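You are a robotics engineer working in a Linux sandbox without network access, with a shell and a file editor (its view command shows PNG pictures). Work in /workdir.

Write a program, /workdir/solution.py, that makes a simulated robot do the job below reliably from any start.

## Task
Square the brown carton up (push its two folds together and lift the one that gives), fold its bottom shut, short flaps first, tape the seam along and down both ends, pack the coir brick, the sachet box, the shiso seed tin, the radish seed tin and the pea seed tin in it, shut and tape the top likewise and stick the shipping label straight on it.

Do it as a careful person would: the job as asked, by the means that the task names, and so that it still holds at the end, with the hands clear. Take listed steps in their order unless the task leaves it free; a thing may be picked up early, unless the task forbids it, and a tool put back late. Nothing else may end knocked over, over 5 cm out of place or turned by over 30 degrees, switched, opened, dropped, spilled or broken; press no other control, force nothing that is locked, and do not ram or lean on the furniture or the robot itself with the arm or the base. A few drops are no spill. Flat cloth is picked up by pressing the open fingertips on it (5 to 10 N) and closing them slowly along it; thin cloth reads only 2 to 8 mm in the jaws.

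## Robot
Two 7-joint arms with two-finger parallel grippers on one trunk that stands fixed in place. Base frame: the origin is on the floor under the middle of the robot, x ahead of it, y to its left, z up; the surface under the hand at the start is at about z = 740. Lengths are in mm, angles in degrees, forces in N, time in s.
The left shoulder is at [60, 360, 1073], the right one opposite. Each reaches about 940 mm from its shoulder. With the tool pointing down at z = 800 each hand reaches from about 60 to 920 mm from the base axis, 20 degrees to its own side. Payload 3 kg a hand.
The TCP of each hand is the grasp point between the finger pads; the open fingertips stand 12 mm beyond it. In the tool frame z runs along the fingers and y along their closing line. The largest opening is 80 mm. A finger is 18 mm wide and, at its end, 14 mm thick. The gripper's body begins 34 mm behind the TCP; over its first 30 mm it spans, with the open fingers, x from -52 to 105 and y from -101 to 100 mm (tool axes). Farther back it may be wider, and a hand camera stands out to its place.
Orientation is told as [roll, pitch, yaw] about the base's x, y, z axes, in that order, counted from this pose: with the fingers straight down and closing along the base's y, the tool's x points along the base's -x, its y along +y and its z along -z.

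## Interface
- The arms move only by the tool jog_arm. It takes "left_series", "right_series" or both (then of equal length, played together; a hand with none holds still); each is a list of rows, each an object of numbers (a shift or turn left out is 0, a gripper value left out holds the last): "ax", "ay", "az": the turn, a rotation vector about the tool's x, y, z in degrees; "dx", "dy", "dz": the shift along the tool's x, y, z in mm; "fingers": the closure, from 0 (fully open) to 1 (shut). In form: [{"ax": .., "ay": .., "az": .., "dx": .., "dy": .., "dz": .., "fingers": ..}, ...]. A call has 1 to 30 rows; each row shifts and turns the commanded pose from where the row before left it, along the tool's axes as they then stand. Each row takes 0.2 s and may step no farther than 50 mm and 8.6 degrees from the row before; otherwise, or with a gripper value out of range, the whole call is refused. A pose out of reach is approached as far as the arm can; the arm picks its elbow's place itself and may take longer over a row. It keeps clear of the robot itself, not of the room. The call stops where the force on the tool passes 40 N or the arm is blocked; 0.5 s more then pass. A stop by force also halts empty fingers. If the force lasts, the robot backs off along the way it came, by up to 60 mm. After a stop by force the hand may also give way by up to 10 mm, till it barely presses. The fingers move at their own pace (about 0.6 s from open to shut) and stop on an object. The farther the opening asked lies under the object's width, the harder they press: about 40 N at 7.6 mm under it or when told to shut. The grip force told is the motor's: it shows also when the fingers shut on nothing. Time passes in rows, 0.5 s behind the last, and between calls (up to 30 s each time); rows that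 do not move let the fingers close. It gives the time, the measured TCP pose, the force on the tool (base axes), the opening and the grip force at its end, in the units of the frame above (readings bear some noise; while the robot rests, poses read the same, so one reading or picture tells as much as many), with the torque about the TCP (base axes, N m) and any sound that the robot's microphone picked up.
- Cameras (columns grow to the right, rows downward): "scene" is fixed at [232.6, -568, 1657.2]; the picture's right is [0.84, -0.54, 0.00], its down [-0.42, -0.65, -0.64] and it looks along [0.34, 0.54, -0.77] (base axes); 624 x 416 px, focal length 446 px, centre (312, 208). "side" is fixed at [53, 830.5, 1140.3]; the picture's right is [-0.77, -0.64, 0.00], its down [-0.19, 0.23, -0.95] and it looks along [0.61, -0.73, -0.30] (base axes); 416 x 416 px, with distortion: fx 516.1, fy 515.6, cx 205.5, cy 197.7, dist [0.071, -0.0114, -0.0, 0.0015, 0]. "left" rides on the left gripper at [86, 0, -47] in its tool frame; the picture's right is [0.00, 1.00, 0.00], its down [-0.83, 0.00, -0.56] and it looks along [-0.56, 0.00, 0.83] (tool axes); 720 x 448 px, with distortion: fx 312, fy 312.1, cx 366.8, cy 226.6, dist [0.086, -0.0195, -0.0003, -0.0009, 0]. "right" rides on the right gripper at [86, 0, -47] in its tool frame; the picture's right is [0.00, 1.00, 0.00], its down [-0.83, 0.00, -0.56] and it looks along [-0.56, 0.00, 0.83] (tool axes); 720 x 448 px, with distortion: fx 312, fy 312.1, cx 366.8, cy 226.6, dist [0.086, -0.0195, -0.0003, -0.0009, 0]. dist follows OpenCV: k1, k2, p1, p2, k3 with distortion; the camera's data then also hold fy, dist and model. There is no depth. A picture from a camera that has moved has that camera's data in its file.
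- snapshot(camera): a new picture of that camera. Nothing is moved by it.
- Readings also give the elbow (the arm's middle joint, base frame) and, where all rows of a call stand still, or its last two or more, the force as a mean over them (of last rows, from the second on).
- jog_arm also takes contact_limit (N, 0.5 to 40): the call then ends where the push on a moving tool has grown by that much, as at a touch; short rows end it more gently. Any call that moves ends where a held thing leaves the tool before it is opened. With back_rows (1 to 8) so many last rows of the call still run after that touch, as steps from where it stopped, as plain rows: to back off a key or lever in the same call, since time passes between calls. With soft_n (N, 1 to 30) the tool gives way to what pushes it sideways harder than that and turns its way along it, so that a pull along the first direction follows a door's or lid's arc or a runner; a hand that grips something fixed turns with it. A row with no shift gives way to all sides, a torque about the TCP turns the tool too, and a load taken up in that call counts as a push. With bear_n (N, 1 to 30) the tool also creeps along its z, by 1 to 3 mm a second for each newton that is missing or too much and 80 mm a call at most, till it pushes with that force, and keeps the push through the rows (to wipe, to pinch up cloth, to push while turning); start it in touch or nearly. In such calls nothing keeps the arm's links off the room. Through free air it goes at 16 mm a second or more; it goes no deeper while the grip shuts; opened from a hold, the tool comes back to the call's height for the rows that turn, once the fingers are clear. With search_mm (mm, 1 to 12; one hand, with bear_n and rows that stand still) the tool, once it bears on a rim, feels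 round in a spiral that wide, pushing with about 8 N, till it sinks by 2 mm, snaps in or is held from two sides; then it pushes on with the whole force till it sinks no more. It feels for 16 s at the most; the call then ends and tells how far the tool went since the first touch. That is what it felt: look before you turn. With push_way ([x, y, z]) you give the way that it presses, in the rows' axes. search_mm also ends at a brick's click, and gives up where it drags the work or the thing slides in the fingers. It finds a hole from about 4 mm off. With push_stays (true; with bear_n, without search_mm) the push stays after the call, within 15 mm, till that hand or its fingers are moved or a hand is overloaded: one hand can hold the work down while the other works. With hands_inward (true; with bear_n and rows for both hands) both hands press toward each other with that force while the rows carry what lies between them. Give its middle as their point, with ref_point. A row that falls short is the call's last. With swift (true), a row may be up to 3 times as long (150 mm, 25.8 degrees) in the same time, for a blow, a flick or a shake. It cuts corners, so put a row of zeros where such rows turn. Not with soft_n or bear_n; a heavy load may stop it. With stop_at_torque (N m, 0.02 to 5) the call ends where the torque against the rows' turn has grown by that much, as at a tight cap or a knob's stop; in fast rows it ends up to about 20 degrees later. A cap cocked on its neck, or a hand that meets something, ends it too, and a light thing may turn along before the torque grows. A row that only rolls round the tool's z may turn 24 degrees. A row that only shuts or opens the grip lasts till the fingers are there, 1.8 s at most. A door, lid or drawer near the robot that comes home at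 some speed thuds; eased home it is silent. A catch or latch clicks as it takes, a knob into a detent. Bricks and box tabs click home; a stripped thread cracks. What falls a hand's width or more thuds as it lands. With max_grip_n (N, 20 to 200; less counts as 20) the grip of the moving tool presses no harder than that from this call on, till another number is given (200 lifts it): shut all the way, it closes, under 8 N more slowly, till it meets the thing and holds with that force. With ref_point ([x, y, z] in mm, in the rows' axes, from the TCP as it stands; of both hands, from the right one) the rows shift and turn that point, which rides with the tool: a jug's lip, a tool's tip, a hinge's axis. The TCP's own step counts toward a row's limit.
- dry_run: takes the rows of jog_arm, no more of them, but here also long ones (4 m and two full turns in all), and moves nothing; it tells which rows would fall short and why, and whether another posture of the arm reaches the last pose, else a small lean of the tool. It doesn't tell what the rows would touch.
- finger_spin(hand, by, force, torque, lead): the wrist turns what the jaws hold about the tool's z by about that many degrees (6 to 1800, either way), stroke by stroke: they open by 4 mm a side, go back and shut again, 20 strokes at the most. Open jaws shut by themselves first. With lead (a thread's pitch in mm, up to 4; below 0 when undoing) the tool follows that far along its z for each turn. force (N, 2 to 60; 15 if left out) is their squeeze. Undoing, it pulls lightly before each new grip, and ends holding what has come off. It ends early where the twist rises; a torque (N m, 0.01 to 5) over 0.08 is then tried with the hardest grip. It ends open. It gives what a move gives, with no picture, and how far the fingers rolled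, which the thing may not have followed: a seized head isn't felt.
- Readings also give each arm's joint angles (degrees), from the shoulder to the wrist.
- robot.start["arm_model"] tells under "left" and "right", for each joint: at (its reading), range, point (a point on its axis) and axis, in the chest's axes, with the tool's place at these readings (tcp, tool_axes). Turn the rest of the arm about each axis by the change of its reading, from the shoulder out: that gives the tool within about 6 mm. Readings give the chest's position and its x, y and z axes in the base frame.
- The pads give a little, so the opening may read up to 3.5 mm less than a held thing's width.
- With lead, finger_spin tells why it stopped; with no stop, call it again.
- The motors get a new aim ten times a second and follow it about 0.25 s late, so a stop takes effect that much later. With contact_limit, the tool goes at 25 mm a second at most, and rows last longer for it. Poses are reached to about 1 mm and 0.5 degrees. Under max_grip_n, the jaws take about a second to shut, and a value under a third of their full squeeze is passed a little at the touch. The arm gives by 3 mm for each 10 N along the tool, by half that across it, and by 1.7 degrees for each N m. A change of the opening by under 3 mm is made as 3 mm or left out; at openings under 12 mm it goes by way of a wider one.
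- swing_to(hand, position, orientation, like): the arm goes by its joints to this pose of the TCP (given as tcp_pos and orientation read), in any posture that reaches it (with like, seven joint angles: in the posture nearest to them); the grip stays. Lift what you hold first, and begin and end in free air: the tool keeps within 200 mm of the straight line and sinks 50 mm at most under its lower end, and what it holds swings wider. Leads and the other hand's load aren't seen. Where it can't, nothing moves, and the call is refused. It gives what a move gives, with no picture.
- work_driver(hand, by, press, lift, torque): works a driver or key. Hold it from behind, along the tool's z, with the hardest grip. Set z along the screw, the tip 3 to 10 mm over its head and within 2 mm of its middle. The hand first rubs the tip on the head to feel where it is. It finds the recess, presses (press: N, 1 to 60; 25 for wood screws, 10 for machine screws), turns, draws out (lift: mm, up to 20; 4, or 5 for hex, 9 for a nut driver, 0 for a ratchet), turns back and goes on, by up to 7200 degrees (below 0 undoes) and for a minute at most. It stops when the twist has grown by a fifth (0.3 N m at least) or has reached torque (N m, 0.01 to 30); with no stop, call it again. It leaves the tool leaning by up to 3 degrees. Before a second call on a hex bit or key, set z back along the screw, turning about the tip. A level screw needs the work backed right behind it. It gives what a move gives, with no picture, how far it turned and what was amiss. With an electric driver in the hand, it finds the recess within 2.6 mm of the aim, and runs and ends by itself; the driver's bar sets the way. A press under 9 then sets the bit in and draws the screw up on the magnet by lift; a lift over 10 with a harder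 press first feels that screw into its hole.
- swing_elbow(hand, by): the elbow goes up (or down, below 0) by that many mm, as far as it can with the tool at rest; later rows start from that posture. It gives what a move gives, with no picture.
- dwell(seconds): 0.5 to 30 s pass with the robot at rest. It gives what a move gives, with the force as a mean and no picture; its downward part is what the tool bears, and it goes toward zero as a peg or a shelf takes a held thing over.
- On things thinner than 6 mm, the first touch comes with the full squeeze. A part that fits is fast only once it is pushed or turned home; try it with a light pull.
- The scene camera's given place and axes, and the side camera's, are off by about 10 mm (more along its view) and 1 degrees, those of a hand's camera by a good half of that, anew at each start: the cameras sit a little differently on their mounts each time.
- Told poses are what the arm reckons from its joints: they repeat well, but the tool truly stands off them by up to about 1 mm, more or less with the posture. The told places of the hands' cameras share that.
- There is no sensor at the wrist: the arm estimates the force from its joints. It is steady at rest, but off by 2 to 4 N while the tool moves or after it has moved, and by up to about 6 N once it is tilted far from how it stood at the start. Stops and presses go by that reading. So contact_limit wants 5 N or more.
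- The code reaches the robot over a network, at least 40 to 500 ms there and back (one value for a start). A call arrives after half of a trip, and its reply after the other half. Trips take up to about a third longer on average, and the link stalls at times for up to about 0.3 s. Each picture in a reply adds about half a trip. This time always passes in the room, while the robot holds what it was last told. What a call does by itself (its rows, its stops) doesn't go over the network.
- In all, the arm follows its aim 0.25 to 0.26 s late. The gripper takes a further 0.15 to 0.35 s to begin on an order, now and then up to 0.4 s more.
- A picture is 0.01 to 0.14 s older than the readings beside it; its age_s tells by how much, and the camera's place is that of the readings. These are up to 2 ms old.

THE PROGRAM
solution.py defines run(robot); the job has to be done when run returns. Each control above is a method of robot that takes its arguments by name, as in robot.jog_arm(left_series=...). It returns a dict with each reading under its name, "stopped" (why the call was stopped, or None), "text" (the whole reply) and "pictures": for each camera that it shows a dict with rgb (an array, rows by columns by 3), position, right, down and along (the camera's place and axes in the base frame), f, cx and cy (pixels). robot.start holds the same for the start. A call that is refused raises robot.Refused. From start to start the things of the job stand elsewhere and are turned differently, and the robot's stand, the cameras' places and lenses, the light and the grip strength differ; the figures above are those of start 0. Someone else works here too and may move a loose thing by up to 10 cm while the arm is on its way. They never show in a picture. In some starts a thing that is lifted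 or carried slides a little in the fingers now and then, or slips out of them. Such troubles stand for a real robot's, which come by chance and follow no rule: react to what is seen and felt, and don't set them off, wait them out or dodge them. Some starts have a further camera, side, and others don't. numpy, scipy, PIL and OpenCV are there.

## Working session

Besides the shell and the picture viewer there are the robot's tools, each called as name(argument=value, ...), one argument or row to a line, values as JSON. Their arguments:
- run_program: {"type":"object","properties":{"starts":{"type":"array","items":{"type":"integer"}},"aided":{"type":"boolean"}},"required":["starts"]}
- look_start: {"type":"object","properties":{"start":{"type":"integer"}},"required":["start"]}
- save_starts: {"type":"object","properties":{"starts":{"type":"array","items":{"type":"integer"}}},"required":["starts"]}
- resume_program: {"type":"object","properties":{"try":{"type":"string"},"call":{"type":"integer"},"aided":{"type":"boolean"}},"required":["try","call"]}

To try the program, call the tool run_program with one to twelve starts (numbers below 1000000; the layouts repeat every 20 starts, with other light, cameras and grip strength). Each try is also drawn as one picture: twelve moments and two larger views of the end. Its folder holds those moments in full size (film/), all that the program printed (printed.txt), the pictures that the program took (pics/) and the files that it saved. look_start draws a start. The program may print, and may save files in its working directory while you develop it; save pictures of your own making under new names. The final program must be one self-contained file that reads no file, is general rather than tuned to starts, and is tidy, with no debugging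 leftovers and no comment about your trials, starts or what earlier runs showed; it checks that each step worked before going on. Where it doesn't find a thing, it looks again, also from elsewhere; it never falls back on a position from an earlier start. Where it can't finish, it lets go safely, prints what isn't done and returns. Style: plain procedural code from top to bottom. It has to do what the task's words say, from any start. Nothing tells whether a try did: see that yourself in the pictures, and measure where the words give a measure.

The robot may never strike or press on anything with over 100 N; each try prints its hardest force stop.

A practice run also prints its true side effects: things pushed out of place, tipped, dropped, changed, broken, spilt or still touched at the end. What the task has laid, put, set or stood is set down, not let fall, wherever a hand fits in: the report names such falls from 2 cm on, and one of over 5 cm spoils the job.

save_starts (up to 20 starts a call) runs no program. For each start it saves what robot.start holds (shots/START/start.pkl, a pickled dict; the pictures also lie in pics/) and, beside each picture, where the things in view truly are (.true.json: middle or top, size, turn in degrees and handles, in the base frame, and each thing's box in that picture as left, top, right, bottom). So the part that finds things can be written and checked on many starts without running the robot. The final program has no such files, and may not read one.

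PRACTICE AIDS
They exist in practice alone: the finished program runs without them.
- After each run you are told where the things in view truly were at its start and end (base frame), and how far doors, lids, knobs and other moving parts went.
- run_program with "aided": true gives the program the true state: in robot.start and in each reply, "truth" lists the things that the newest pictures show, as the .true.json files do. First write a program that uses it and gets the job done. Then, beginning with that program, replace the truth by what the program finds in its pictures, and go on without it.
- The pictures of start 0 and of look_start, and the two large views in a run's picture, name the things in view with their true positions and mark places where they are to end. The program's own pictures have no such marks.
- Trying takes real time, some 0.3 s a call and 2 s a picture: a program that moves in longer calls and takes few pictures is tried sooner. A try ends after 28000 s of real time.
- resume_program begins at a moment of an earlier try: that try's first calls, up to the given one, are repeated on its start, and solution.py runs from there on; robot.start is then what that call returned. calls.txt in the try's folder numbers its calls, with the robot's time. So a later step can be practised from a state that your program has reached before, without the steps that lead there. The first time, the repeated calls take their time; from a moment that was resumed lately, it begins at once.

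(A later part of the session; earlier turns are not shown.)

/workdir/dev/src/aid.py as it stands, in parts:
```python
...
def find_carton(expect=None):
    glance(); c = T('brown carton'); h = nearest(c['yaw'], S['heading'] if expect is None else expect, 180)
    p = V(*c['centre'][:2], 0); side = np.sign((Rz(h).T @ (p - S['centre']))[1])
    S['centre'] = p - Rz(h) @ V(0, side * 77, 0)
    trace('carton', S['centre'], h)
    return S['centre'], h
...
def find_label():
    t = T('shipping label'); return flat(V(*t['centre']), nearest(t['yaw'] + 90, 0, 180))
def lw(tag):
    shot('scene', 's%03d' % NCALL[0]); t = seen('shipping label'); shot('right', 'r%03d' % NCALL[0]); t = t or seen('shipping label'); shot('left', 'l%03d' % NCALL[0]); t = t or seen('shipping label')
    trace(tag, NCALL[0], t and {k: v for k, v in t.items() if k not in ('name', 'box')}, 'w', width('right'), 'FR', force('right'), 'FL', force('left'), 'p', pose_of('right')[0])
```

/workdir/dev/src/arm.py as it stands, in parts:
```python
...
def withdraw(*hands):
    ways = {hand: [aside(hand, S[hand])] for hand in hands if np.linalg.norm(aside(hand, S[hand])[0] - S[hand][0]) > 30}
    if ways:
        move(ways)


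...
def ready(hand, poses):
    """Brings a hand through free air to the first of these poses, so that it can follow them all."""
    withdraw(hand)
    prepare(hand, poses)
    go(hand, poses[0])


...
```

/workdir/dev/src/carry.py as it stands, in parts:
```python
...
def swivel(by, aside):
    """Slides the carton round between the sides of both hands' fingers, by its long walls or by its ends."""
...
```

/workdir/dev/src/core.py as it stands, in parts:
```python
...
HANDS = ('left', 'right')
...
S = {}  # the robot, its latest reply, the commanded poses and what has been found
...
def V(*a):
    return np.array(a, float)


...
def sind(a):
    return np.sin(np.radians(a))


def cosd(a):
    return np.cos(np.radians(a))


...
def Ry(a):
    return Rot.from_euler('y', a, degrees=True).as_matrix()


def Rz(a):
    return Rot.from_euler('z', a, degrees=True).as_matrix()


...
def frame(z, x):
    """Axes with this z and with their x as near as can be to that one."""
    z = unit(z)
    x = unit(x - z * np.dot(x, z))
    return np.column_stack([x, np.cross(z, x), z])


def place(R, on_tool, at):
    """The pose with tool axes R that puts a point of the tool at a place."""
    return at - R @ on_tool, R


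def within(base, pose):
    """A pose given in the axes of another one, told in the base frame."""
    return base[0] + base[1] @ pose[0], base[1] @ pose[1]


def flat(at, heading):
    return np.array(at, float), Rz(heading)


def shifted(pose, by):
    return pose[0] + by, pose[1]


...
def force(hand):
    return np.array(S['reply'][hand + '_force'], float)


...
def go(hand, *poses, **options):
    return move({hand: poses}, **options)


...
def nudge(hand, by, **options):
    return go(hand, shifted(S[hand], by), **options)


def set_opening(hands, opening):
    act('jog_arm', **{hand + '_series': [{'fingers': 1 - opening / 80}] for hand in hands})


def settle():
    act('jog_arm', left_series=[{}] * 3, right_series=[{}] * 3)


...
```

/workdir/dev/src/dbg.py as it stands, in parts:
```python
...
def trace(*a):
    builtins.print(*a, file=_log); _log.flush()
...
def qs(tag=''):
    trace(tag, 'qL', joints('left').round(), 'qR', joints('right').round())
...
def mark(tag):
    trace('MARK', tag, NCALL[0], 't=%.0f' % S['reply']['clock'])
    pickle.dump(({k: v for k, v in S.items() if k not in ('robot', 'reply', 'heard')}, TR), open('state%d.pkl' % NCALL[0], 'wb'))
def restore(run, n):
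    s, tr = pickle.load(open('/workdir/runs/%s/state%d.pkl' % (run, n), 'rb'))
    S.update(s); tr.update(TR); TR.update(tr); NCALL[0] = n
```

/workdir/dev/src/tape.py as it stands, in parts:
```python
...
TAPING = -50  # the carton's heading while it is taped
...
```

```bash
cd /workdir/dev/src; cat tape.py pack.py label.py aid.py dbg.py end.py t9.py; cat ../mk2.sh
```

```text
# ---------------------------------------------------------------- taping

# The gun's axes: x from the handle to the head, z up as it lies on the table.
ROLLER = V(141, -50, 0)
TAIL = (V(-130, -18, 0), Rz(180) @ DOWN)
GRIP = (V(-44, -18, 3), Ry(-30) @ Rz(180) @ DOWN)
ON_ITS_HEAD = np.column_stack([V(0, 0, -1), V(1, 0, 0), V(0, -1, 0)])
TAPING = -50  # the carton's heading while it is taped


def gun_at(box, x, z, lean):
    """The right hand's pose with the gun's roller over the carton's middle line and the handle leaning outward."""
    G = Ry(lean) @ ON_ITS_HEAD
    return within(box, within((V(x, 0, z) - G @ ROLLER, G), S['grip']))


def drag_gun(gun, to):
    """Slides the gun over the table by the end of its handle."""
    first, last = within(gun, TAIL), within(to, TAIL)
    ready('right', [shifted(first, V(0, 0, 250)), first, last, shifted(last, V(0, 0, 100))])
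    go('right', shifted(first, V(0, 0, 50)), opening=44)
    go('right', first, mm=10)
    set_opening(['right'], 0)
    go('right', last, mm=8, deg=3)
    set_opening(['right'], 44)
    go('right', shifted(last, V(0, 0, 50)), shifted(last, V(0, 0, 250)))
    S['gun'] = to


def clear_of_feeder(gun):
    """The nearest place for the gun at which the hand that takes it keeps off the labels and their feeder."""
    for step in range(13):
        turn = np.clip(-np.degrees(np.arctan2(gun[1][1, 0], gun[1][0, 0])), -2 * step, 2 * step)
        moved = gun[0] + step * V(-3, 4, 0), Rz(turn) @ gun[1]
        x, y, _ = within(moved, (V(-44, -120, 0), np.eye(3)))[0] - S['label']
        if y > 68 or x < -62 or (y > 50 and x < -38):
            break
    return moved if step else None


def press_on(hand, poses, push):
    """Steps through the poses till the hand pushes that much harder. Gives the number of the pose reached."""
    for i, pose in enumerate(poses):
        go(hand, pose, pose, pose, pose, mm=5)
        if i == 1:
            free = force(hand)
        if i > 1 and (free - force(hand)) @ unit(push) > np.linalg.norm(push):
            return i
    raise Trouble('the %s hand touched nothing' % hand)


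def hold_pose(box, above):
    return within(box, place(Ry(-10) @ DOWN, V(9, 0, 12), V(-50, 0, S['top'] + above)))


def hold_shut(box):
    """Presses both long flaps down with the open fingers of the left hand."""
    ready('left', [hold_pose(box, 120), hold_pose(box, -8)])
    go('left', hold_pose(box, 80), hold_pose(box, 20), opening=80, mm=8); watch('caught')
    go('left', hold_pose(box, -7.5), opening=64, mm=4); settle(); watch('held')


def roll_tape(box):
    """Rolls tape on to the end wall, from below up to its edge, and on along the seam past its middle."""
    top, wall = S['top'], HALF_LENGTH + 12
    gaps = np.arange(9, -10, -1.5)
    gap = gaps[press_on('right', [gun_at(box, wall + gap, top - 30, 48) for gap in gaps], box[1] @ V(-2.5, 0, 0))]
    gb('wall %.1f' % gap, box)
    go('right', gun_at(box, wall + gap - 3, top - 30, 48), mm=2); settle(); gb('pressed', box)
    go('right', gun_at(box, wall + gap - 3, top - 56, 48), mm=5); gb('low', box)
    go('right', gun_at(box, wall + gap - 3, top - 2, 48), mm=5); gb('high', box)
    go('right', gun_at(box, wall + gap + 10, top + 5, 48), gun_at(box, wall, top + 28, 34), gun_at(box, 105, top + 28, 20), mm=10, deg=4)
    gaps = np.arange(9, -10, -1.5)
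    gap = gaps[press_on('right', [gun_at(box, 105, top + 12 + gap, 20) for gap in gaps], V(0, 0, -2.5))]
    gb('top %.1f' % gap, box)
    go('right', gun_at(box, 105, top + 12 + gap - 3, 20), mm=2); settle(); gb('pressed', box)
    go('right', gun_at(box, 110, top + 12 + gap - 3, 20), gun_at(box, -10, top + 12 + gap - 3, 20), mm=6); gb('end', box)
    go('right', gun_at(box, -5, top + 40, 20), gun_at(box, 100, top + 60, 30), mm=15, deg=4); gb('off', box)


def tape_half():
    """Holds the flaps shut with the left hand and tapes the half of the seam that lies to the right, and its end wall."""
    box, top = flat(*find_carton(TAPING)), S['top']
    gun = find_gun()
    if clear_of_feeder(gun):
        drag_gun(gun, clear_of_feeder(gun))
        gun = find_gun()
    S['grip'] = GRIP
    pick = within(gun, GRIP)
    way = [shifted(pick, V(0, 0, 100)), (V(box[0][0] + 50, gun[0][1] - 60, 1030), Rz(-90) @ GRIP[1]), gun_at(box, 170, top + 10, 48)]
    stroke = [gun_at(box, 130, top - 56, 48), gun_at(box, 130, top, 48), gun_at(box, 105, top + 12, 20), gun_at(box, -10, top + 12, 20)]
    hold_shut(box)
    S['load']['right'] = [GRIP[1].T @ (at - GRIP[0]) for at in (V(36, 10, 0), V(115, -35, 0))]
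    ready('right', [shifted(pick, V(0, 0, 250)), pick] + way + stroke); qs()
    go('right', shifted(pick, V(0, 0, 45)), opening=44)
    go('right', pick, mm=6)
    set_opening(['right'], 0); settle(); shot('right'); gb('gripped', box); trace('grip', S['reply']['right_grasp_force'])
    go('right', shifted(pick, V(0, 0, 20)), mm=8)
    go('right', *way, mm=30, deg=6); shot('right'); gb('near', box); qs()
    go('right', gun_at(box, 140, top - 30, 48), mm=10)
    roll_tape(box)
    go('right', *way[::-1], shifted(pick, V(0, 0, 15)), mm=30, deg=6); shot('right'); gb('back', box)
    go('right', pick, mm=3, contact_limit=12)
    set_opening(['right'], 44)
    S['load']['right'] = []
    go('right', shifted(pick, V(0, 0, 45)), shifted(pick, V(0, 0, 250)))
    go('left', hold_pose(box, 30), mm=8); watch('released')
    go('left', hold_pose(box, 120)); shot('left', 'tape%03d' % NCALL[0]); trace(T('red tape gun'))


def tape_seam():
    tape_half(); mark('half')
    swivel(90, 25)
    swivel(90, 25); mark('round')
    tape_half(); mark('taped')


# ---------------------------------------------------------------- packing

# Each good's width, length and height, its middle's place in the carton, and how far it leans as it is set down.
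# They keep out of the way of the short flaps. The first three lean so that the gripper passes over the end wall.
GOODS = {
    'coir brick': (V(52, 100, 34), V(28, 21, 776), 19),
    'sachet box': (V(48, 85, 30), V(-40, 28, 776), 19),
    'shiso seed tin': (V(54, 54, 40), V(-26, -45, 779), 14),
    'radish seed tin': (V(54, 54, 40), V(-6, 45, 800), 0),
    'pea seed tin': (V(54, 54, 40), V(0, -13, 803), 0),
}


def pack(name):
    size, slot, lean = GOODS[name]
    withdraw(*HANDS)
    box = flat(*find_carton(0))
    at, heading = find_good(name)
    facing = -90 if slot[1] > 0 or not lean else 90
    grip = place(Ry(22 if lean else 15) @ DOWN, V(0, 0, 12), V(0, 0, size[2] / 2 - (12 if lean else 17)))
    drop = within(box, within((slot, Ry(-np.sign(slot[0]) * lean) @ Rz(facing)), grip))
    pick = within(flat(V(*at[:2], 746 + size[2] / 2), facing if 'tin' in name else nearest(heading + 90, facing, 180)), grip)
    way = [shifted(pick, V(0, 0, 150)), shifted(drop, V(0, 0, 150))]
    ready('left', [shifted(pick, V(0, 0, 170)), pick] + way + [drop])
    go('left', shifted(pick, V(0, 0, 110)), opening=size[0] + 18); shot('left', 'good%03d' % NCALL[0])
    go('left', shifted(pick, V(0, 0, 25))); go('left', pick, mm=8)
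    set_opening(['left'], 0); settle(); trace(name, 'width', width('left'), S['reply']['left_grasp_force'])
    go('left', *way, mm=25); shot('left', 'held%03d' % NCALL[0]); trace(seen(name), force('left'))
    go('left', shifted(drop, V(0, 0, 40)), mm=20)
    touched = go('left', drop, mm=4, contact_limit=7); a = pose_of('left')[0]; settle()
    trace('touch', touched, a, pose_of('left')[0], drop[0]); watch('lowered')
    set_opening(['left'], size[0] + 6); settle()
    go('left', shifted(drop, V(0, 0, 30) + box[1] @ V(-np.sign(slot[0]) * 30 * sind(lean), 0, 0)), mm=8)
    go('left', way[1]); shot('left', 'in%03d' % NCALL[0]); t = seen(name)
    trace('packed', t and (box[1].T @ (V(*t['centre']) - box[0]), t['tilt'])); watch('out')


# ---------------------------------------------------------------- labelling

def pinch(label, slope, along, up, back=0):
    """The right hand's pose with its fingertips, from the side, over and under a label's near end, which slopes up to them."""
    R = Ry(slope) @ Rz(65) @ frame(V(1, 0, 0), V(0, 1, 0))
    return within(label, place(R, V(0, 0, 12 + back), V(along, -20, up)))


def dab(label, along, across, up, lean=0):
    return within(label, place(Rx(-lean) @ Rz(-90) @ DOWN, V(0, 0, 12), V(along, across, up + 9 * sind(lean))))


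def peel_label():
    label = find_label()
    take = [pinch(label, 55, -30, 120, 45), pinch(label, 55, -30, 2, 45), pinch(label, 55, -30, 2), pinch(label, 35, -31, 29), pinch(label, 35, -31, 150)]
    withdraw(*HANDS)
    ready('right', take + [shifted(take[-1], V(0, 400, 0))]); qs()
    go('right', take[1], opening=42)
    go('right', take[2], mm=8); lw('at')
    go('right', take[3], mm=3, deg=3); lw('lifted')
    set_opening(['right'], 0); settle(); lw('pinched')
    go('right', pinch(label, 35, -31, 70), mm=5)
    go('right', take[4]); lw('up'); mark('up')


def lay_label(box):
    """Lays the label on the carton, pins it there with the left hand and draws the right hand's fingers off it."""
    patch = within(box, flat(V(0, -34, S['top'] - 2), 0))
    lay = [pinch(patch, 22, 50 - np.sqrt(89 ** 2 - up ** 2), up) for up in (55, 45, 35, 26)]
    off = pinch(patch, 22, -35, 28, 45)
    ready('right', [shifted(lay[0], V(0, 0, 90))] + lay + [off]); qs(); lw('over')
    go('right', lay[0], mm=15)
    go('right', *lay[1:], mm=3); lw('laid')
    ready('left', [dab(patch, 30, 15, 120, 15), dab(patch, 30, 15, 0, 15)])
    go('left', dab(patch, 30, 15, 20, 15), opening=0, mm=20)
    go('left', dab(patch, 30, 15, -3.5, 15), mm=4); settle(); lw('pinned')
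    set_opening(['right'], 13); lw('open')
    go('right', off, mm=3); lw('back')
    nudge('right', V(0, 0, 100))
    withdraw('right'); lw('off')
    go('left', dab(patch, 30, 15, 15, 15), mm=8)
    return patch


def press_label(label):
    """Dabs the label all over with the left hand's fingertips."""
    for across in (22, 0, -22):
        go('left', *[dab(label, along, across, up) for along in (38, 13, -13, -38) for up in (9, -3, -3, -3, 9)], mm=13); trace(force('left'))
    go('left', dab(label, 0, 0, 120)); lw('pressed')


# ---------------------------------------------------------------- truth stand-ins
def watch(tag):
    shot('scene'); a = list(S['reply']['truth']); shot('side', 'w%03d' % NCALL[0]); S['reply']['truth'] = a + S['reply']['truth']; fl(tag)
def glance():
    shot('scene')
    for c in ('left', 'right', 'side'): shot(c)
def find_sheet():
    glance(); c = T('brown carton')
    return flat(V(*c['centre'][:2], TABLE), nearest(c['yaw'] + 90, 0, 180))
def find_tube():
    glance(); c = T('brown carton'); h = nearest(c['yaw'] + 90, 0, 180)
    return V(*c['centre'][:2], 0) - Rz(h) @ V(0, 77, 0), h
def find_carton(expect=None):
    glance(); c = T('brown carton'); h = nearest(c['yaw'], S['heading'] if expect is None else expect, 180)
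    p = V(*c['centre'][:2], 0); side = np.sign((Rz(h).T @ (p - S['centre']))[1])
    S['centre'] = p - Rz(h) @ V(0, side * 77, 0)
    trace('carton', S['centre'], h)
    return S['centre'], h
def survey():
    glance()
    S['label'] = V(*(T('shipping label') or dict(centre=(622, -400, 815)))['centre']); S['shelf'] = S['label'][0] + 45
    gy = T('red tape gun')['centre'][1] if T('red tape gun') else -251
    S['spot'] = V(np.clip(560, S['label'][0] - 70, S['label'][0] + 15), gy + 250, 0); S['centre'] = S['spot']
    S['heading'] = 0; S['top'] = BOTTOM_UP
    trace('spot', S['spot'])
def find_gun():
    ready('right', [shifted(within(S['gun'], GRIP), V(0, 0, 250))])
    shot('right', 'gun%03d' % NCALL[0]); g = seen('red tape gun'); trace('gun', g and (g['centre'], g['yaw']))
    if g: S['gun'] = flat(V(*g['centre'][:2], 769), g['yaw'])
    return S['gun']
def seen(name):
    return next((t for t in S['reply'].get('truth') or [] if t['name'] == name), None)
def find_good(name):
    t = T(name); return V(*t['centre']), t['yaw']
def find_label():
    t = T('shipping label'); return flat(V(*t['centre']), nearest(t['yaw'] + 90, 0, 180))
def lw(tag):
    shot('scene', 's%03d' % NCALL[0]); t = seen('shipping label'); shot('right', 'r%03d' % NCALL[0]); t = t or seen('shipping label'); shot('left', 'l%03d' % NCALL[0]); t = t or seen('shipping label')
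    trace(tag, NCALL[0], t and {k: v for k, v in t.items() if k not in ('name', 'box')}, 'w', width('right'), 'FR', force('right'), 'FL', force('left'), 'p', pose_of('right')[0])


# ---------------------------------------------------------------- dev only
import pickle, builtins
np.set_printoptions(precision=1, suppress=True, linewidth=220)
_log = open('log.txt', 'w')
TR = {}
def ARM_MODEL(robot):
    return robot.start.get('arm_model') or pickle.load(open('/workdir/shots/0/start.pkl', 'rb'))['arm_model']
def trace(*a):
    builtins.print(*a, file=_log); _log.flush()
_act = act
NCALL = [0]
def act(control, **arguments):
    r = _act(control, **arguments); NCALL[0] += 1
    for t in r.get('truth') or []: TR[t['name']] = t
    ex = [l[:200] for l in r['text'].split('\n') if l and not l.startswith(('left_', 'right_', 'clock', 'chest', 'left joints', 'right joints', 'heard: rip'))]
    if ex and control != 'snapshot': trace('   #%d t=%.0f' % (NCALL[0], r['clock']), ex)
    return r
def T(name): return TR.get(name) or TR.get('brown carton ' + name)
def shot(cam, name=None):
    try: r = S['robot'].snapshot(camera=cam); NCALL[0] += 1
    except S['robot'].Refused: return
    for t in r.get('truth') or []: TR[t['name']] = t
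    S['reply']['truth'] = r.get('truth') or []
    p = r['pictures'][cam]; p['truth'] = r.get('truth')
    if name:
        cv2.imwrite(name + '.png', p['rgb'][:, :, ::-1]); pickle.dump(p, open(name + '.pkl', 'wb'))
    return p
def fl(tag=''):
    seen = {x['name'] for x in S['reply'].get('truth', [])}
    c = T('brown carton') or dict(centre=None, yaw=None, tilt=None)
    flaps = ' '.join('%s%s=%.0f' % (n.split()[2][:2], n.split()[3][0].upper(), t['now']) for n, t in sorted(TR.items()) if n.endswith('flap') and abs(t['now']) > 1.5 and n in seen)
    walls = [t['now'] for n, t in TR.items() if n.endswith('wall') and n in seen]
    trace('%s #%d t=%.0f c=%s yaw %s tilt %s %s %s | FL%s FR%s' % (tag, NCALL[0], S['reply']['clock'], c['centre'], c['yaw'], c['tilt'], walls[:1], flaps, force('left'), force('right')))
def qs(tag=''):
    trace(tag, 'qL', joints('left').round(), 'qR', joints('right').round())
def parts():
    for t in S['reply'].get('truth', []):
        if 'carton' in t['name']: trace('   ', t['name'][13:], {k: v for k, v in t.items() if k in ('centre', 'top', 'yaw', 'tilt', 'now', 'pivot', 'axis', 'size')})
def names(): trace([t['name'] for t in S['reply'].get('truth', []) if 'carton' not in t['name']])
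def gb(tag, box):
    p, R = pose_of('right'); G = R @ S['grip'][1].T
    roller = box[1].T @ (p + G @ (ROLLER - S['grip'][0]) - box[0])
    g = T('red tape gun'); seen = any(x['name'] == 'red tape gun' for x in S['reply'].get('truth') or [])
    off = S['grip'][0] + G.T @ (np.array(g['centre']) - p) if seen else None
    c = T('brown carton'); heard = [l[7:] for l in S['heard'].split('\n') if 'heard' in l]; S['heard'] = ''
    trace(tag, '#%d roller' % NCALL[0], roller, 'F', box[1].T @ force('right'), 'Ty %.2f' % (box[1].T @ S['reply']['right_torque'])[1], 'w', width('right'), 'gun', off, 'FL', box[1].T @ force('left'), [int(x) for x in c['centre'][:2]], int(c['yaw']), heard or '')
def cam_pose(cam_pos, target, x):
    along = unit(np.array(target, float) - cam_pos)
    down = -np.array(x, float); down = unit(down - along * down.dot(along))
    C = np.column_stack([np.cross(down, along), down, along])
    Ct = np.column_stack([[0, 1, 0], unit([-0.827, 0, -0.562]), unit([-0.562, 0, 0.827])])
    R = C @ Ct.T
    return (np.array(cam_pos, float) - R @ V(86, 0, -47), R)
LIMITS = ['q1', 'q2', 'q3', 'q4', 'q5', 'q6', 'q7', 'ms', 'co', 'tb', 'sh', 'jp']
def mark(tag):
    trace('MARK', tag, NCALL[0], 't=%.0f' % S['reply']['clock'])
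    pickle.dump(({k: v for k, v in S.items() if k not in ('robot', 'reply', 'heard')}, TR), open('state%d.pkl' % NCALL[0], 'wb'))
def restore(run, n):
    s, tr = pickle.load(open('/workdir/runs/%s/state%d.pkl' % (run, n), 'rb'))
    S.update(s); tr.update(TR); TR.update(tr); NCALL[0] = n


def run(robot):
    begin(robot)
    for t in robot.start.get('truth') or []: TR[t['name']] = t
    try: trial()
    except Exception as e:
        import traceback; trace(''.join(traceback.format_exc().splitlines(True)[-9:]))
        trace('TROUBLE', e); qs(); fl()
        for h in HANDS: trace(h, pose_of(h)[0], S['reply'][h + '_orientation'])
        for c in ('left', 'right', 'scene', 'side'): shot(c, 'stop_' + c)
def trial():
    restore('082_start16', 833)
    swivel(50, 25); mark('round')
    box = flat(*find_carton(0))
    peel_label()
    press_label(lay_label(box))
    withdraw(*HANDS)
#!/bin/bash
cd /workdir/dev/src; f=""; for a in core dbg arm "$@" end; do f="$f $a.py"; done; cat $f > /workdir/solution.py; python3 -m py_compile /workdir/solution.py && echo ok
```

```bash
cd /workdir/runs; ls | tail -8; cd 087_start16; grep -v "swung\|^ready\|  best\|  plan" log.txt | cut -c1-330; ls
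```

```text
080_start16
081_start16
082_start16
083_start16
084_start16
085_start16
086_start16
087_start16
carton [536.5   1.3   0. ] 127.0
caged #847 t=1422 c=[476.0, -45.0, 792.0] yaw 127.0 tilt 90 [89.0] baT=90 frT=90 leT=90 riT=92 | FL[ 4.6  3.2 -0.6] FR[-2.3 -2.6  0.5]
turned #850 t=1428 c=[550.0, -53.0, 792.0] yaw -180.0 tilt 90 [89.0] baT=90 frT=90 leT=90 riT=91 | FL[ 0.2  3.3 -1.5] FR[-0.3 -4.4  0.4]
open #853 t=1430 c=[550.0, -53.0, 792.0] yaw -180.0 tilt 90 [89.0] baT=90 frT=90 leT=90 riT=91 | FL[-1.3 -1.3 -0.8] FR[ 0.  -0.3  0.5]
MARK round 854 t=1433
carton [550.  24.   0.] 0.0
 qL [-82.  70. 101. 128. -54.  72. -45.] qR [-74.  29.  45. 122.  51.  71.   6.]
at 869 {'centre': [622.0, -400.0, 815.0], 'size': [76.0, 100.0, 0.0], 'yaw': -90.0, 'tilt': 0, 'foot_top_z': [814.0, 816.0]} w 42.1 FR [0.5 1.5 1. ] FL [ 0.   0.2 -0.3] p [ 589.5 -430.5  820.8]
lifted 873 {'centre': [623.0, -400.0, 823.0], 'size': [76.0, 100.0, 0.0], 'yaw': -90.0, 'tilt': 0, 'foot_top_z': [815.0, 831.0]} w 42.1 FR [-0.2  1.9  1.3] FL [-0.3 -0.2  0.1] p [ 586.9 -430.4  847.1]
pinched 878 {'centre': [634.0, -396.0, 830.0], 'size': [76.0, 100.0, 0.0], 'yaw': -88.0, 'tilt': 17, 'foot_top_z': [815.0, 846.0]} w 0.3 FR [-0.1  2.   2.3] FL [-0.4 -0.1  0.3] p [ 586.9 -430.6  847. ]
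up 883 {'centre': [624.0, -397.0, 930.0], 'size': [76.0, 100.0, 0.0], 'yaw': -83.0, 'tilt': 44, 'foot_top_z': [894.0, 966.0]} w 0.3 FR [-0.2  2.4  3.3] FL [0.1 0.9 0.4] p [ 586.1 -430.4  968. ]
MARK up 883 t=1465
 qL [-82.  70. 101. 128. -54.  72. -45.] qR [-77. -23. 101. 144. 136.  73. -32.]
over 889 {'centre': [569.0, -7.0, 961.0], 'size': [76.0, 100.0, 0.0], 'yaw': -84.0, 'tilt': 34, 'foot_top_z': [932.0, 990.0]} w 0.3 FR [-0.5  2.   2.6] FL [-0.9  0.2 -0.7] p [525.5 -40.1 991.3]
laid 894 {'centre': [560.0, -6.0, 858.0], 'size': [76.0, 100.0, 0.0], 'yaw': -88.0, 'tilt': 15, 'foot_top_z': [845.0, 871.0]} w 0.3 FR [-0.4  1.9  2.1] FL [-0.7  0.2 -0.1] p [510.8 -40.  871.8]
pinned 902 {'centre': [560.0, -4.0, 858.0], 'size': [76.0, 100.0, 0.0], 'yaw': -82.0, 'tilt': 20, 'foot_top_z': [844.0, 871.0]} w 0.3 FR [0.9 1.5 1. ] FL [-3.7 -0.5 12.9] p [510.9 -40.3 871.8]
open 906 {'centre': [559.0, -4.0, 858.0], 'size': [76.0, 100.0, 0.0], 'yaw': -83.0, 'tilt': 19, 'foot_top_z': [844.0, 872.0]} w 13.5 FR [-0.4  1.7  2.3] FL [-2.8 -0.9 12.5] p [510.6 -39.9 872.1]
back 910 {'centre': [559.0, -7.0, 849.0], 'size': [76.0, 100.0, 0.0], 'yaw': -83.0, 'tilt': 9, 'foot_top_z': [844.0, 853.0]} w 13.5 FR [0.1 2.1 2.1] FL [-2.4 -0.7 12.4] p [493.5 -80.3 880.7]
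off 915 {'centre': [559.0, -7.0, 847.0], 'size': [76.0, 100.0, 0.0], 'yaw': -83.0, 'tilt': 6, 'foot_top_z': [844.0, 850.0]} w 13.5 FR [0.4 3.1 3. ] FL [ 0.  -1.6 11.5] p [ 492.6 -224.  1028.2]
[-0.1  0.5  0.4]
   #918 t=1517 ['stops so far: 1, the hardest at 40 N', 'stopped in row 16 (left hand): the force on the tool passed its limit at 40 N (the readings are from after the stop); the commanded pose is now the measured one']
    ~~~~~~~~~~~^^^^^^^^^^^^^^^^
  File "solution.py", line 793, in press_label
    go('left', *[dab(label, along, across, up) for along in (38, 13, -13, -38) for up in (9, -3, -3, -3, 9)], mm=13); trace(force('left'))
    ~~^^^^^^^^^^^^^^^^^^^^^^^^^^^^^^^^^^^^^^^^^^^^^^^^^^^^^^^^^^^^^^^^^^^^^^^^^^^^^^^^^^^^^^^^^^^^^^^^^^^^^^^^^^^^^^
  File "solution.py", line 157, in go
    return move({hand: poses}, **options)
  File "solution.py", line 150, in move
    raise Trouble(reply['stopped'] or 'a hand fell short of its aim')
<run_path>.Trouble: stopped in row 16 (left hand): the force on the tool passed its limit at 40 N (the readings are from after the stop); the commanded pose is now the measured one

TROUBLE stopped in row 16 (left hand): the force on the tool passed its limit at 40 N (the readings are from after the stop); the commanded pose is now the measured one
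 qL [-23.  62.  70. 106. -66.  65. -16.] qR [-70. -26.  64. 157. 110.  92. -30.]
 #918 t=1517 c=[550.0, -54.0, 792.0] yaw -180.0 tilt 90 [89.0] baT=90 frB=90 frT=90 riT=91 | FL[-0.8  0.2  2.5] FR[-0.1  2.4  3. ]
left [564.   -8.8 858.1] [0.0, -0.2, -89.5]
right [ 492.8 -224.9 1028.6] [80.2, 19.6, -27.0]
calls.txt
film
film.png
l868.pkl
l868.png
l872.pkl
l872.png
l877.pkl
l877.png
l882.pkl
l882.png
l888.pkl
l888.png
l893.pkl
l893.png
l901.pkl
l901.png
l905.pkl
l905.png
l909.pkl
l909.png
l914.pkl
l914.png
log.txt
pics
printed.txt
r867.pkl
r867.png
r871.pkl
r871.png
r876.pkl
r876.png
r881.pkl
r881.png
r887.pkl
r887.png
r892.pkl
r892.png
r900.pkl
r900.png
r904.pkl
r904.png
r908.pkl
r908.png
r913.pkl
r913.png
s866.pkl
s866.png
s870.pkl
s870.png
s875.pkl
s875.png
s880.pkl
s880.png
s886.pkl
s886.png
s891.pkl
s891.png
s899.pkl
s899.png
s903.pkl
s903.png
s907.pkl
s907.png
s912.pkl
s912.png
solution.py
state854.pkl
state883.pkl
stop_left.pkl
stop_left.png
stop_right.pkl
stop_right.png
stop_scene.pkl
stop_scene.png
stop_side.pkl
stop_side.png
w846.pkl
w846.png
w849.pkl
w849.png
w852.pkl
w852.png
```

```bash
cd /workdir/runs; for r in 084 086; do echo == $r; grep -v "swung\|^ready\|  best\|  plan" ${r}_start16/log.txt | cut -c1-300; done
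```

```text
== 084
carton [536.5   1.3   0. ] -53.0
 qL [-46.  74.  60.  95.  25.  79.  58.] qR [  2.  -1. -21. 144.  86.  47. -13.]
at 851 {'centre': [622.0, -400.0, 815.0], 'size': [76.0, 100.0, 0.0], 'yaw': -90.0, 'tilt': 0, 'foot_top_z': [814.0, 816.0]} w 44.0 FR [-0.7  0.   2.4] FL [-1.   0.1 -0.7] p [ 578.9 -405.3  828.5]
pinched 856 {'centre': [629.0, -400.0, 821.0], 'size': [76.0, 100.0, 0.0], 'yaw': -90.0, 'tilt': 0, 'foot_top_z': [815.0, 827.0]} w 4.3 FR [-7.6  2.4 10.4] FL [-0.9 -0.1 -0.6] p [ 577.5 -406.1  832. ]
up 861 {'centre': [617.0, -401.0, 928.0], 'size': [76.0, 100.0, 0.0], 'yaw': -90.0, 'tilt': 52, 'foot_top_z': [889.0, 967.0]} w 0.3 FR [-0.3  1.9  0.9] FL [-2.  -0.7 -1.5] p [ 580.8 -406.7  970.6]
MARK up 861 t=1440
 qL [-46.  74.  59.  95.  25.  79.  58.] qR [ -10.   -3.   55.  136.  -82.   39. -120.]
over 872 {'centre': [524.0, -42.0, 980.0], 'size': [76.0, 100.0, 0.0], 'yaw': -143.0, 'tilt': 53, 'foot_top_z': [941.0, 1018.0]} w 0.3 FR [0.1 1.1 2. ] FL [-1.2 -1.1 -1. ] p [ 497.2  -17.2 1022.8]
near 876 {'centre': [523.0, -43.0, 890.0], 'size': [76.0, 100.0, 0.0], 'yaw': -143.0, 'tilt': 53, 'foot_top_z': [851.0, 929.0]} w 0.3 FR [0.9 2.9 0.2] FL [-1.2 -1.3 -0.8] p [497.1 -17.6 933.1]
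lay 880 {'centre': [524.0, -44.0, 882.0], 'size': [76.0, 100.0, 0.0], 'yaw': -143.0, 'tilt': 50, 'foot_top_z': [844.0, 919.0]} w 0.3 FR [1.  1.9 1.4] FL [-1.2 -1.  -0.6] p [497.  -17.6 923.9]
lay 884 {'centre': [522.0, -41.0, 878.0], 'size': [76.0, 100.0, 0.0], 'yaw': -143.0, 'tilt': 43, 'foot_top_z': [844.0, 912.0]} w 0.3 FR [0.4 1.5 0.4] FL [-1.2 -0.9 -0.4] p [492.1 -11.2 916.3]
lay 888 {'centre': [519.0, -37.0, 874.0], 'size': [76.0, 100.0, 0.0], 'yaw': -143.0, 'tilt': 36, 'foot_top_z': [844.0, 904.0]} w 0.3 FR [1.2 1.8 0.6] FL [-1.1 -1.1 -0.5] p [488.5  -5.3 908.4]
lay 892 {'centre': [517.0, -35.0, 870.0], 'size': [76.0, 100.0, 0.0], 'yaw': -143.0, 'tilt': 29, 'foot_top_z': [844.0, 896.0]} w 0.3 FR [0.6 1.3 1.3] FL [-1.  -1.  -0.5] p [484.3  -1.1 900. ]
lay 896 {'centre': [515.0, -32.0, 866.0], 'size': [76.0, 100.0, 0.0], 'yaw': -143.0, 'tilt': 24, 'foot_top_z': [844.0, 888.0]} w 0.3 FR [0.  2.7 0.7] FL [-1.2 -1.1 -0.6] p [481.2   2.5 892.2]
lay 900 {'centre': [512.0, -29.0, 863.0], 'size': [76.0, 100.0, 0.0], 'yaw': -143.0, 'tilt': 17, 'foot_top_z': [845.0, 881.0]} w 0.3 FR [-0.1  0.9  7.4] FL [-1.2 -1.2 -0.5] p [478.4   6.3 885.3]
MARK laid 900 t=1480
open 905 {'centre': [511.0, -27.0, 860.0], 'size': [76.0, 100.0, 0.0], 'yaw': -143.0, 'tilt': 24, 'foot_top_z': [845.0, 876.0]} w 14.3 FR [0.6 0.7 1.8] FL [-1.1 -1.1 -0.4] p [478.6   6.2 885.1]
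8 909 {'centre': [511.0, -27.0, 860.0], 'size': [76.0, 100.0, 0.0], 'yaw': -143.0, 'tilt': 19, 'foot_top_z': [845.0, 875.0]} w 14.3 FR [ 1.6  0.8 -0.5] FL [-1.2 -0.9 -0.5] p [472.7   6.8 888. ]
16 913 {'centre': [509.0, -25.0, 845.0], 'size': [76.0, 100.0, 0.0], 'yaw': -143.0, 'tilt': 0, 'foot_top_z': [845.0, 845.0]} w 14.3 FR [ 1.1  1.  -0.9] FL [-1.4 -0.4 -0.7] p [466.5   7.7 892.6]
30 917 {'centre': [509.0, -25.0, 845.0], 'size': [76.0, 100.0, 0.0], 'yaw': -143.0, 'tilt': 0, 'foot_top_z': [845.0, 845.0]} w 14.3 FR [ 1.3  1.7 -0.6] FL [-1.  -0.7 -0.5] p [454.7   9.3 900.4]
50 921 {'centre': [509.0, -25.0, 845.0], 'size': [76.0, 100.0, 0.0], 'yaw': -143.0, 'tilt': 0, 'foot_top_z': [845.0, 845.0]} w 14.3 FR [0.9 0.6 0.2] FL [-0.7 -0.3 -0.6] p [438.9  11.5 912.2]
off 925 {'centre': [509.0, -25.0, 845.0], 'size': [76.0, 100.0, 0.0], 'yaw': -143.0, 'tilt': 0, 'foot_top_z': [845.0, 845.0]} w 14.3 FR [ 0.2  2.  -0.6] FL [-1.  -1.  -0.7] p [ 438.3   12.2 1012.4]
MARK off 925 t=1503
(array([507.7, -20.3, 847. ]), array([[ 0.6,  0.8,  0. ],
       [-0.8,  0.6,  0. ],
       [ 0. ,  0. ,  1. ]]))
== 086
carton [536.5   1.3   0. ] -53.0
 qL [-90.  54. 108. 140. -52.  63.  -2.] qR [ -2.  -0. -17. 143.  86.  47. -13.]
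at 849 {'centre': [622.0, -400.0, 815.0], 'size': [76.0, 100.0, 0.0], 'yaw': -90.0, 'tilt': 0, 'foot_top_z': [814.0, 816.0]} w 34.0 FR [-0.1  1.9  1.9] FL [0.  0.2 0.4] p [ 584.  -406.4  820.8]
lifted 853 {'centre': [624.0, -400.0, 823.0], 'size': [76.0, 100.0, 0.0], 'yaw': -90.0, 'tilt': 0, 'foot_top_z': [815.0, 831.0]} w 34.0 FR [0.2 1.4 2.7] FL [-0.2  0.1  0.1] p [ 585.6 -406.5  844. ]
pinched 858 {'centre': [631.0, -400.0, 829.0], 'size': [76.0, 100.0, 0.0], 'yaw': -90.0, 'tilt': 7, 'foot_top_z': [815.0, 843.0]} w 0.3 FR [-0.2  1.   1.7] FL [-0.1  0.3  0.1] p [ 586.  -406.6  843.9]
up 863 {'centre': [618.0, -399.0, 931.0], 'size': [76.0, 100.0, 0.0], 'yaw': -90.0, 'tilt': 52, 'foot_top_z': [892.0, 970.0]} w 0.3 FR [-0.1  1.2  2.6] FL [0.1 0.  0.1] p [ 585.8 -406.8  971.9]
MARK up 863 t=1436
 qL [-90.  54. 108. 140. -52.  63.  -2.] qR [ -11.   -2.   56.  136.  -83.   40. -120.]
over 874 {'centre': [523.0, -38.0, 981.0], 'size': [76.0, 100.0, 0.0], 'yaw': -143.0, 'tilt': 52, 'foot_top_z': [942.0, 1020.0]} w 0.3 FR [-0.1  2.2 -0.1] FL [ 1.  -0.3  0.1] p [ 498.6  -16.7 1019.8]
laid 879 {'centre': [516.0, -28.0, 868.0], 'size': [76.0, 100.0, 0.0], 'yaw': -143.0, 'tilt': 27, 'foot_top_z': [844.0, 892.0]} w 0.3 FR [-0.3  1.8  0.5] FL [ 1.4 -0.5  0.7] p [484.3   2.3 892. ]
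back 884 {'centre': [479.0, -15.0, 877.0], 'size': [76.0, 100.0, 0.0], 'yaw': -139.0, 'tilt': 40, 'foot_top_z': [844.0, 910.0]} w 14.3 FR [0.8 2.1 0.9] FL [ 1.4 -0.8  0.8] p [451.3   6.9 914.8]
off 889 {'centre': [468.0, -244.0, 976.0], 'size': [76.0, 100.0, 0.0], 'yaw': -56.0, 'tilt': 87, 'foot_top_z': [926.0, 1027.0]} w 14.3 FR [0.4 3.6 1.4] FL [ 0.8 -0.4  1.2] p [ 450.4 -248.7 1031.4]
dab [-2.3  3.2 10.3] [509.7 -19.9 857.1]
dab [-1.   1.7  7.7] [522.2 -36.  857.3]
dab [-1.1  0.2  7.3] [534.  -52.8 857.2]
dab [ 1.5 -0.1  7.6] [498.   -4.5 857.2]
dab [-2.2  1.6  9.9] [485.7  11.8 857.3]
dab [-1.2  2.6  8. ] [509.9 -20.  857.2]
dab [-0.3  2.3  8.4] [522.1 -35.9 857.2]
dab [-0.5  1.4  6.2] [534.2 -52.5 857.3]
dab [-2.2  2.7  8.1] [498.1  -4.4 857.4]
dab [-2.   1.4  7.6] [486.1  11.5 857.2]
pressed 917 {'centre': [462.0, -239.0, 975.0], 'size': [76.0, 100.0, 0.0], 'yaw': -113.0, 'tilt': 89, 'foot_top_z': [920.0, 1031.0]} w 14.3 FR [0.8 2.7 0.8] FL [-0.2  1.   1.2] p [ 450.5 -248.6 1030.2]
```

```bash
cd /workdir/runs; sed -n '/--- labelling/,/--- truth/p' 086_start16/solution.py; cat /workdir/dev/k19.py; cat /workdir/dev/off2.py
```

```text
# ---------------------------------------------------------------- labelling

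def pinch(label, along, up, back=0):
    """The right hand's pose with its fingertips to either side of a label's near end, which slopes up toward the hand."""
    R = Ry(45) @ Rz(35) @ frame(V(1, 0, 0), V(0, 1, 0))
    return within(label, place(R, V(0, 0, 12 + back), V(along, 0, up)))


def peel_label():
    label = find_label()
    take = [pinch(label, -31, 120, 40), pinch(label, -31, -1, 40), pinch(label, -31, -1), pinch(label, -29, 22), pinch(label, -29, 150)]
    withdraw(*HANDS)
    ready('right', take); qs()
    go('right', take[1], opening=34)
    go('right', take[2], mm=8); lw('at')
    go('right', take[3], mm=3); lw('lifted')
    set_opening(['right'], 0); settle(); lw('pinched')
    go('right', pinch(label, -29, 70), mm=5)
    go('right', take[4]); lw('up'); mark('up')


def lay_label(box):
    """Sets the label's free end on the carton, lowers the rest and draws the fingers off it."""
    patch = within(box, flat(V(0, -34, S['top']), 0))
    lay = [pinch(patch, 50 - 85 * cosd(slope), 85 * sind(slope) - 2, back) for slope, back in ((53, 0), (46, 0), (39, 0), (32, 0), (28, 0), (28, 40))]
    ready('right', [shifted(lay[0], V(0, 0, 100))] + lay); qs(); lw('over')
    go('right', shifted(lay[0], V(0, 0, 10)), mm=20)
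    go('right', *lay[:-1], mm=3); lw('laid')
    set_opening(['right'], 14)
    go('right', lay[-1], mm=3); lw('back')
    nudge('right', V(0, 0, 100))
    withdraw('right'); lw('off')
    return patch


def press_label(label):
    """Dabs the label all over with the left hand's fingertips."""
    def dab(along, up):
        return within(label, place(DOWN, V(0, 0, 12), V(along, 0, up)))
    ready('left', [dab(0, 100), dab(-40, 0), dab(40, 0)])
    for opening in (36, 0):
        go('left', dab(0, 25), opening=opening, mm=15)
        for along in (0, 20, 40, -20, -40):
            go('left', dab(along, 8), dab(along, -5), dab(along, -5), dab(along, -5), mm=5); trace('dab', force('left'), pose_of('left')[0])
            go('left', dab(along, 8), mm=7)
    go('left', dab(0, 120)); lw('pressed')


# ---------------------------------------------------------------- truth stand-ins
exec(open('off2.py').read())
from multiprocessing import Pool
def pinch(label, pitch, psi, along, up, back=0):
    R = Ry(pitch) @ Rz(psi) @ frame(V(1, 0, 0), V(0, 1, 0))
    return within(label, place(R, V(0, 0, 12 + back), V(along, -20, up)))
def job(psi):
    res = []
    for Lx, Ly in ((465,-400),(480,-470),(520,-550),(700,-362),(660,-520)):
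        S['shelf']=Lx+45; spot=V(np.clip(560,Lx-70,Lx+15),Ly+455,847); S['centre']=spot
        out=[]
        for yaw in (-11,11):
            lab=flat(V(Lx,Ly,815),yaw)
            out.append(best('right',[pinch(lab,55,psi,-30,120,40),pinch(lab,55,psi,-30,2,40),pinch(lab,55,psi,-30,2),pinch(lab,35,psi,-30,30),pinch(lab,35,psi,-30,150)])[:2])
        for h in (-50,-25,0):
            lab=within(flat(spot,h),flat(V(0,-34,0),0))
            out.append(best('right',[pinch(lab,25,psi,-28,150),pinch(lab,20,psi,-36,25),pinch(lab,20,psi,-36,25,50),pinch(lab,20,psi,-36,150,50)])[:2])
        res.append(out)
    return psi, res
with Pool(2) as p:
    for psi, res in p.map(job, (60, 70)):
        for r in res: print(psi, ' '.join('%d/%s' % x for x in r))
# offline harness on the src code
import pickle, sys
for _f in ('core', 'arm', 'carry', 'tape'): exec(open('/workdir/dev/src/%s.py' % _f).read())
np.set_printoptions(precision=0, suppress=True, linewidth=220)
_s = pickle.load(open('/workdir/shots/0/start.pkl', 'rb'))
S['load'] = dict(left=[], right=[]); S['model'] = _s['arm_model']; S['chest'] = V(0, 0, 1073); S['shelf'] = 690; S['centre'] = V(555, -35, 0)
LIMITS = ['q1', 'q2', 'q3', 'q4', 'q5', 'q6', 'q7', 'ms', 'co', 'tb', 'sh', 'jp']
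trace = print
def best(h, poses, q=None):
    way, least = postures(h, poses, q)
    i = least.min(1).argmax()
    return round(least[i].min()), LIMITS[least[i].argmin()], way[i]
def free_best(h, poses, n=500, jump=22):
    """best least leeway with the elbow free"""
    low, high = np.transpose(S['model'][h]['range']); rng = np.random.default_rng(1)
    st = [poses[0]] + [between(a, b, t) for a, b in zip(poses, poses[1:]) for t in fractions(a, b, 50, 8)]
    val = None; hist = []
    for p in st:
        q, miss = solve(h, p, low + (high - low) * rng.uniform(0.05, 0.95, (n, 7)), 25, bounded=True)
        if val is not None:
            keep = np.argsort(-val)[:n]
            q2, m2 = solve(h, p, prev[keep] + rng.normal(0, 4, (len(keep), 7)), 5); q, miss = np.vstack([q, q2]), np.r_[miss, m2]
        q = q[miss < 2]; lw = leeway(h, q); l = lw.min(1)
        ok = l > -10; q, l, lw = q[ok], l[ok], lw[ok]
        if len(q) == 0: return -99, '--', None
        if val is None: val = l; arg = None
        else:
            c = np.where(abs(q[:, None] - prev[None]).max(2) < jump, val[None], -99); arg = c.argmax(1)
            val = np.minimum(l, c.max(1))
        prev = q; hist.append((q, arg, lw))
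    i = val.argmax(); b = val[i]; way = []; lws = []
    for q, arg, lw in hist[::-1]:
        way.append(q[i]); lws.append(lw[i])
        if arg is not None: i = arg[i]
    return round(b), LIMITS[np.min(lws, 0).argmin()], np.array(way[::-1])
```

```bash
cd /workdir/dev/src; cat > label.py <<'EOF'


# ---------------------------------------------------------------- labelling

LABELLING = 30  # the carton's heading while it is labelled


def pinch(label, along, up, back=0):
    """The right hand's pose with its fingertips over and under a label's near end, which slopes up toward the hand."""
    R = Ry(45) @ Rz(35) @ frame(V(1, 0, 0), V(0, 1, 0))
    return within(label, place(R, V(0, 0, 12 + back), V(along, 0, up)))


def dab(label, along, across, up, lean=0):
    """The left hand's pose with its fingertips over a place on the label, leaning away from the right hand."""
    R = Rz(35) @ frame(V(-sind(lean), 0, -cosd(lean)), V(1, 0, 0))
    return within(label, place(R, V(0, 0, 12), V(along, across, up + 9 * sind(lean))))


def peel_label():
    label = find_label()
    take = [pinch(label, -31, 120, 40), pinch(label, -31, -1, 40), pinch(label, -31, -1), pinch(label, -29, 22), pinch(label, -29, 150)]
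    withdraw(*HANDS)
    ready('right', take + [shifted(take[-1], V(0, 400, 0))]); qs()
    go('right', take[1], opening=34)
    go('right', take[2], mm=8); lw('at')
    go('right', take[3], mm=3); lw('lifted')
    set_opening(['right'], 0); settle(); lw('pinched')
    go('right', pinch(label, -29, 70), mm=5)
    go('right', take[4]); lw('up'); mark('up')


def lay_label(box):
    """Lays the label on the carton, pins it there with the left hand and draws the right hand's fingers off it."""
    patch = within(box, flat(V(0, -34, S['top'] - 2), 0))
    lay = [pinch(patch, 50 - 85 * cosd(slope), 85 * sind(slope)) for slope in (53, 46, 39, 32, 28)]
    off = pinch(patch, 50 - 85 * cosd(28), 85 * sind(28), 40)
    ready('right', [shifted(lay[0], V(0, 0, 90))] + lay + [off]); qs(); lw('over')
    go('right', shifted(lay[0], V(0, 0, 10)), mm=20)
    go('right', *lay, mm=3); lw('laid')
    ready('left', [dab(patch, 80, 0, 130, 20), dab(patch, 34, 0, 0, 20)]); qs(); lw('look')
    go('left', dab(patch, 40, 0, 25, 20), opening=0, mm=20)
    go('left', dab(patch, 36, 0, -3, 20), mm=3); settle(); lw('pinned')
    set_opening(['right'], 14); lw('open')
    go('right', off, mm=3); lw('back')
    nudge('right', V(0, 0, 100))
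    withdraw('right'); lw('off')
    go('left', dab(patch, 36, 0, 15, 20), mm=8)
    return patch


def press_label(label):
    """Dabs the label all over with the left hand's fingertips."""
    for along in (36, 12, -12, -36):
        for across in (0, -24, 24):
            go('left', dab(label, along, across, 6), mm=15)
            go('left', *[dab(label, along, across, up) for up in (-2.5, -2.5)], mm=2.2); trace(force('left'))
            go('left', dab(label, along, across, 8), mm=8)
    go('left', dab(label, 0, 0, 120)); lw('pressed')
EOF
cat > t9.py <<'EOF'
def trial():
    restore('082_start16', 833)
    swivel(LABELLING - TAPING, 25); mark('round')
    box = flat(*find_carton(LABELLING))
    peel_label()
    press_label(lay_label(box))
    withdraw(*HANDS)
EOF
../mk2.sh square carry flaps tape pack label aid t9; ls -d /workdir/runs/082*
```

```text
ok
/workdir/runs/082_start16
```

resume_program(
  try="082_start16",
  call=833,
  aided=true,
)

```text
start 16: the program ran to its end; ended at 1579 s after 129 calls; force stops 0; side effects: none; picture: runs/088_start16/film.png
truly, at the start (base frame, mm): brown carton middle [560.0, 105.0, 742.0], turned -90.0 degrees; coir brick middle [514.0, 429.0, 763.0], turned 44.0 degrees; brown carton inside top [515.0, 105.0, 818.0], turned -90.0 degrees; sachet box middle [606.0, 323.0, 761.0], turned 37.0 degrees; shiso seed tin middle [691.0, 368.0, 766.0], turned 33.0 degrees; radish seed tin middle [631.0, 438.0, 766.0], turned 43.0 degrees; pea seed tin middle [571.0, 507.0, 766.0], turned 53.0 degrees; shipping label middle [622.0, -400.0, 815.0], turned -90.0 degrees; brown carton back bottom flap middle [471.0, -45.0, 751.0], turned to 0.0 degrees (shut 90.0, open 0.0); brown carton right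 bottom flap middle [475.0, -80.0, 744.0], turned to -0.0 degrees (shut 90.0, open 0.0); brown carton back wall middle [560.0, -45.0, 751.0], turned to 178.0 degrees (shut 90.0, open 0.0); brown carton right wall middle [560.0, -80.0, 744.0], turned to 2.0 degrees (shut 90.0, open 0.0); picking board middle [595.0, 406.0, 743.0], turned 41.0 degrees; brown carton back top flap middle [649.0, -45.0, 751.0], turned to 0.0 degrees (shut 90.0, open 0.0); brown carton right top flap middle [645.0, -80.0, 744.0], turned to -0.0 degrees (shut 90.0, open 0.0); brown carton front bottom flap middle [471.0, 105.0, 742.0], turned to 0.0 degrees (shut 90.0, open 0.0)
truly, at the end (base frame, mm): brown carton middle [583.0, -52.0, 792.0], turned -150.0 degrees; shipping label middle [561.0, -13.0, 845.0], turned -60.0 degrees; red tape gun middle [590.0, -234.0, 769.0], turned 1.0 degrees; brown carton front top flap middle [564.0, -19.0, 843.0], turned to 90.2 degrees (shut 90.0, open 0.0); brown carton right top flap middle [479.0, -22.0, 838.0], turned to 91.4 degrees (shut 90.0, open 0.0); brown carton back top flap middle [523.0, 47.0, 843.0], turned to 90.0 degrees (shut 90.0, open 0.0); brown carton left top flap middle [607.0, 51.0, 839.0], turned to 89.9 degrees (shut 90.0, open 0.0); brown carton back wall middle [504.0, 80.0, 792.0], turned to 91.0 degrees (shut 90.0, open 0.0); brown carton right wall middle [447.0, -42.0, 792.0], turned to 89.0 degrees (shut 90.0, open 0.0); brown carton left wall middle [640.0, 71.0, 792.0], turned to 89.0 degrees (shut 90.0, open 0.0); picking board middle [595.0, 406.0, 743.0], turned 41.0 degrees; label feeder middle [655.0, -400.0, 777.0], turned -90.0 degrees; carton leaflet middle [885.0, -190.0, 873.0], turned -90.0 degrees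; white t-shirt middle [926.0, 230.0, 782.0], its own corners (two of the hem, then the upper outer ends) [[803.0, 228.0, 744.0], [941.0, 250.0, 741.0], [834.0, 105.0, 742.0], [853.0, 292.0, 741.0]], the middle of its top edge [1055.0, 201.0, 744.0], 13% lying open
truly, parts that move: brown carton back bottom flap turns from 90 (shut) to 0 (open) degrees: 0 at the start, 0 to 90 on the way, 90 at the end; brown carton right bottom flap turns from 90 (shut) to 0 (open) degrees: -0 at the start, -0 to -0 on the way, -0 at the end; brown carton back wall turns from 90 (shut) to 0 (open) degrees: 178 at the start, 91 to 178 on the way, 91 at the end; brown carton right wall turns from 90 (shut) to 0 (open) degrees: 2 at the start, 2 to 89 on the way, 89 at the end; brown carton back top flap turns from 90 (shut) to 0 (open) degrees: 0 at the start, 0 to 90.3 on the way, 90 at the end; brown carton right top flap turns from 90 (shut) to 0 (open) degrees: -0 at the start, -0 to 91.7 on the way, 91.4 at the end; brown carton front bottom flap turns from 90 (shut) to 0 (open) degrees: 0 at the start, 0 to 90 on the way, 90 at the end; brown carton front top flap turns from 90 (shut) to 0 (open) degrees: 90.3 at the start, 90.2 to 90.3 on the way, 90.2 at the end
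```

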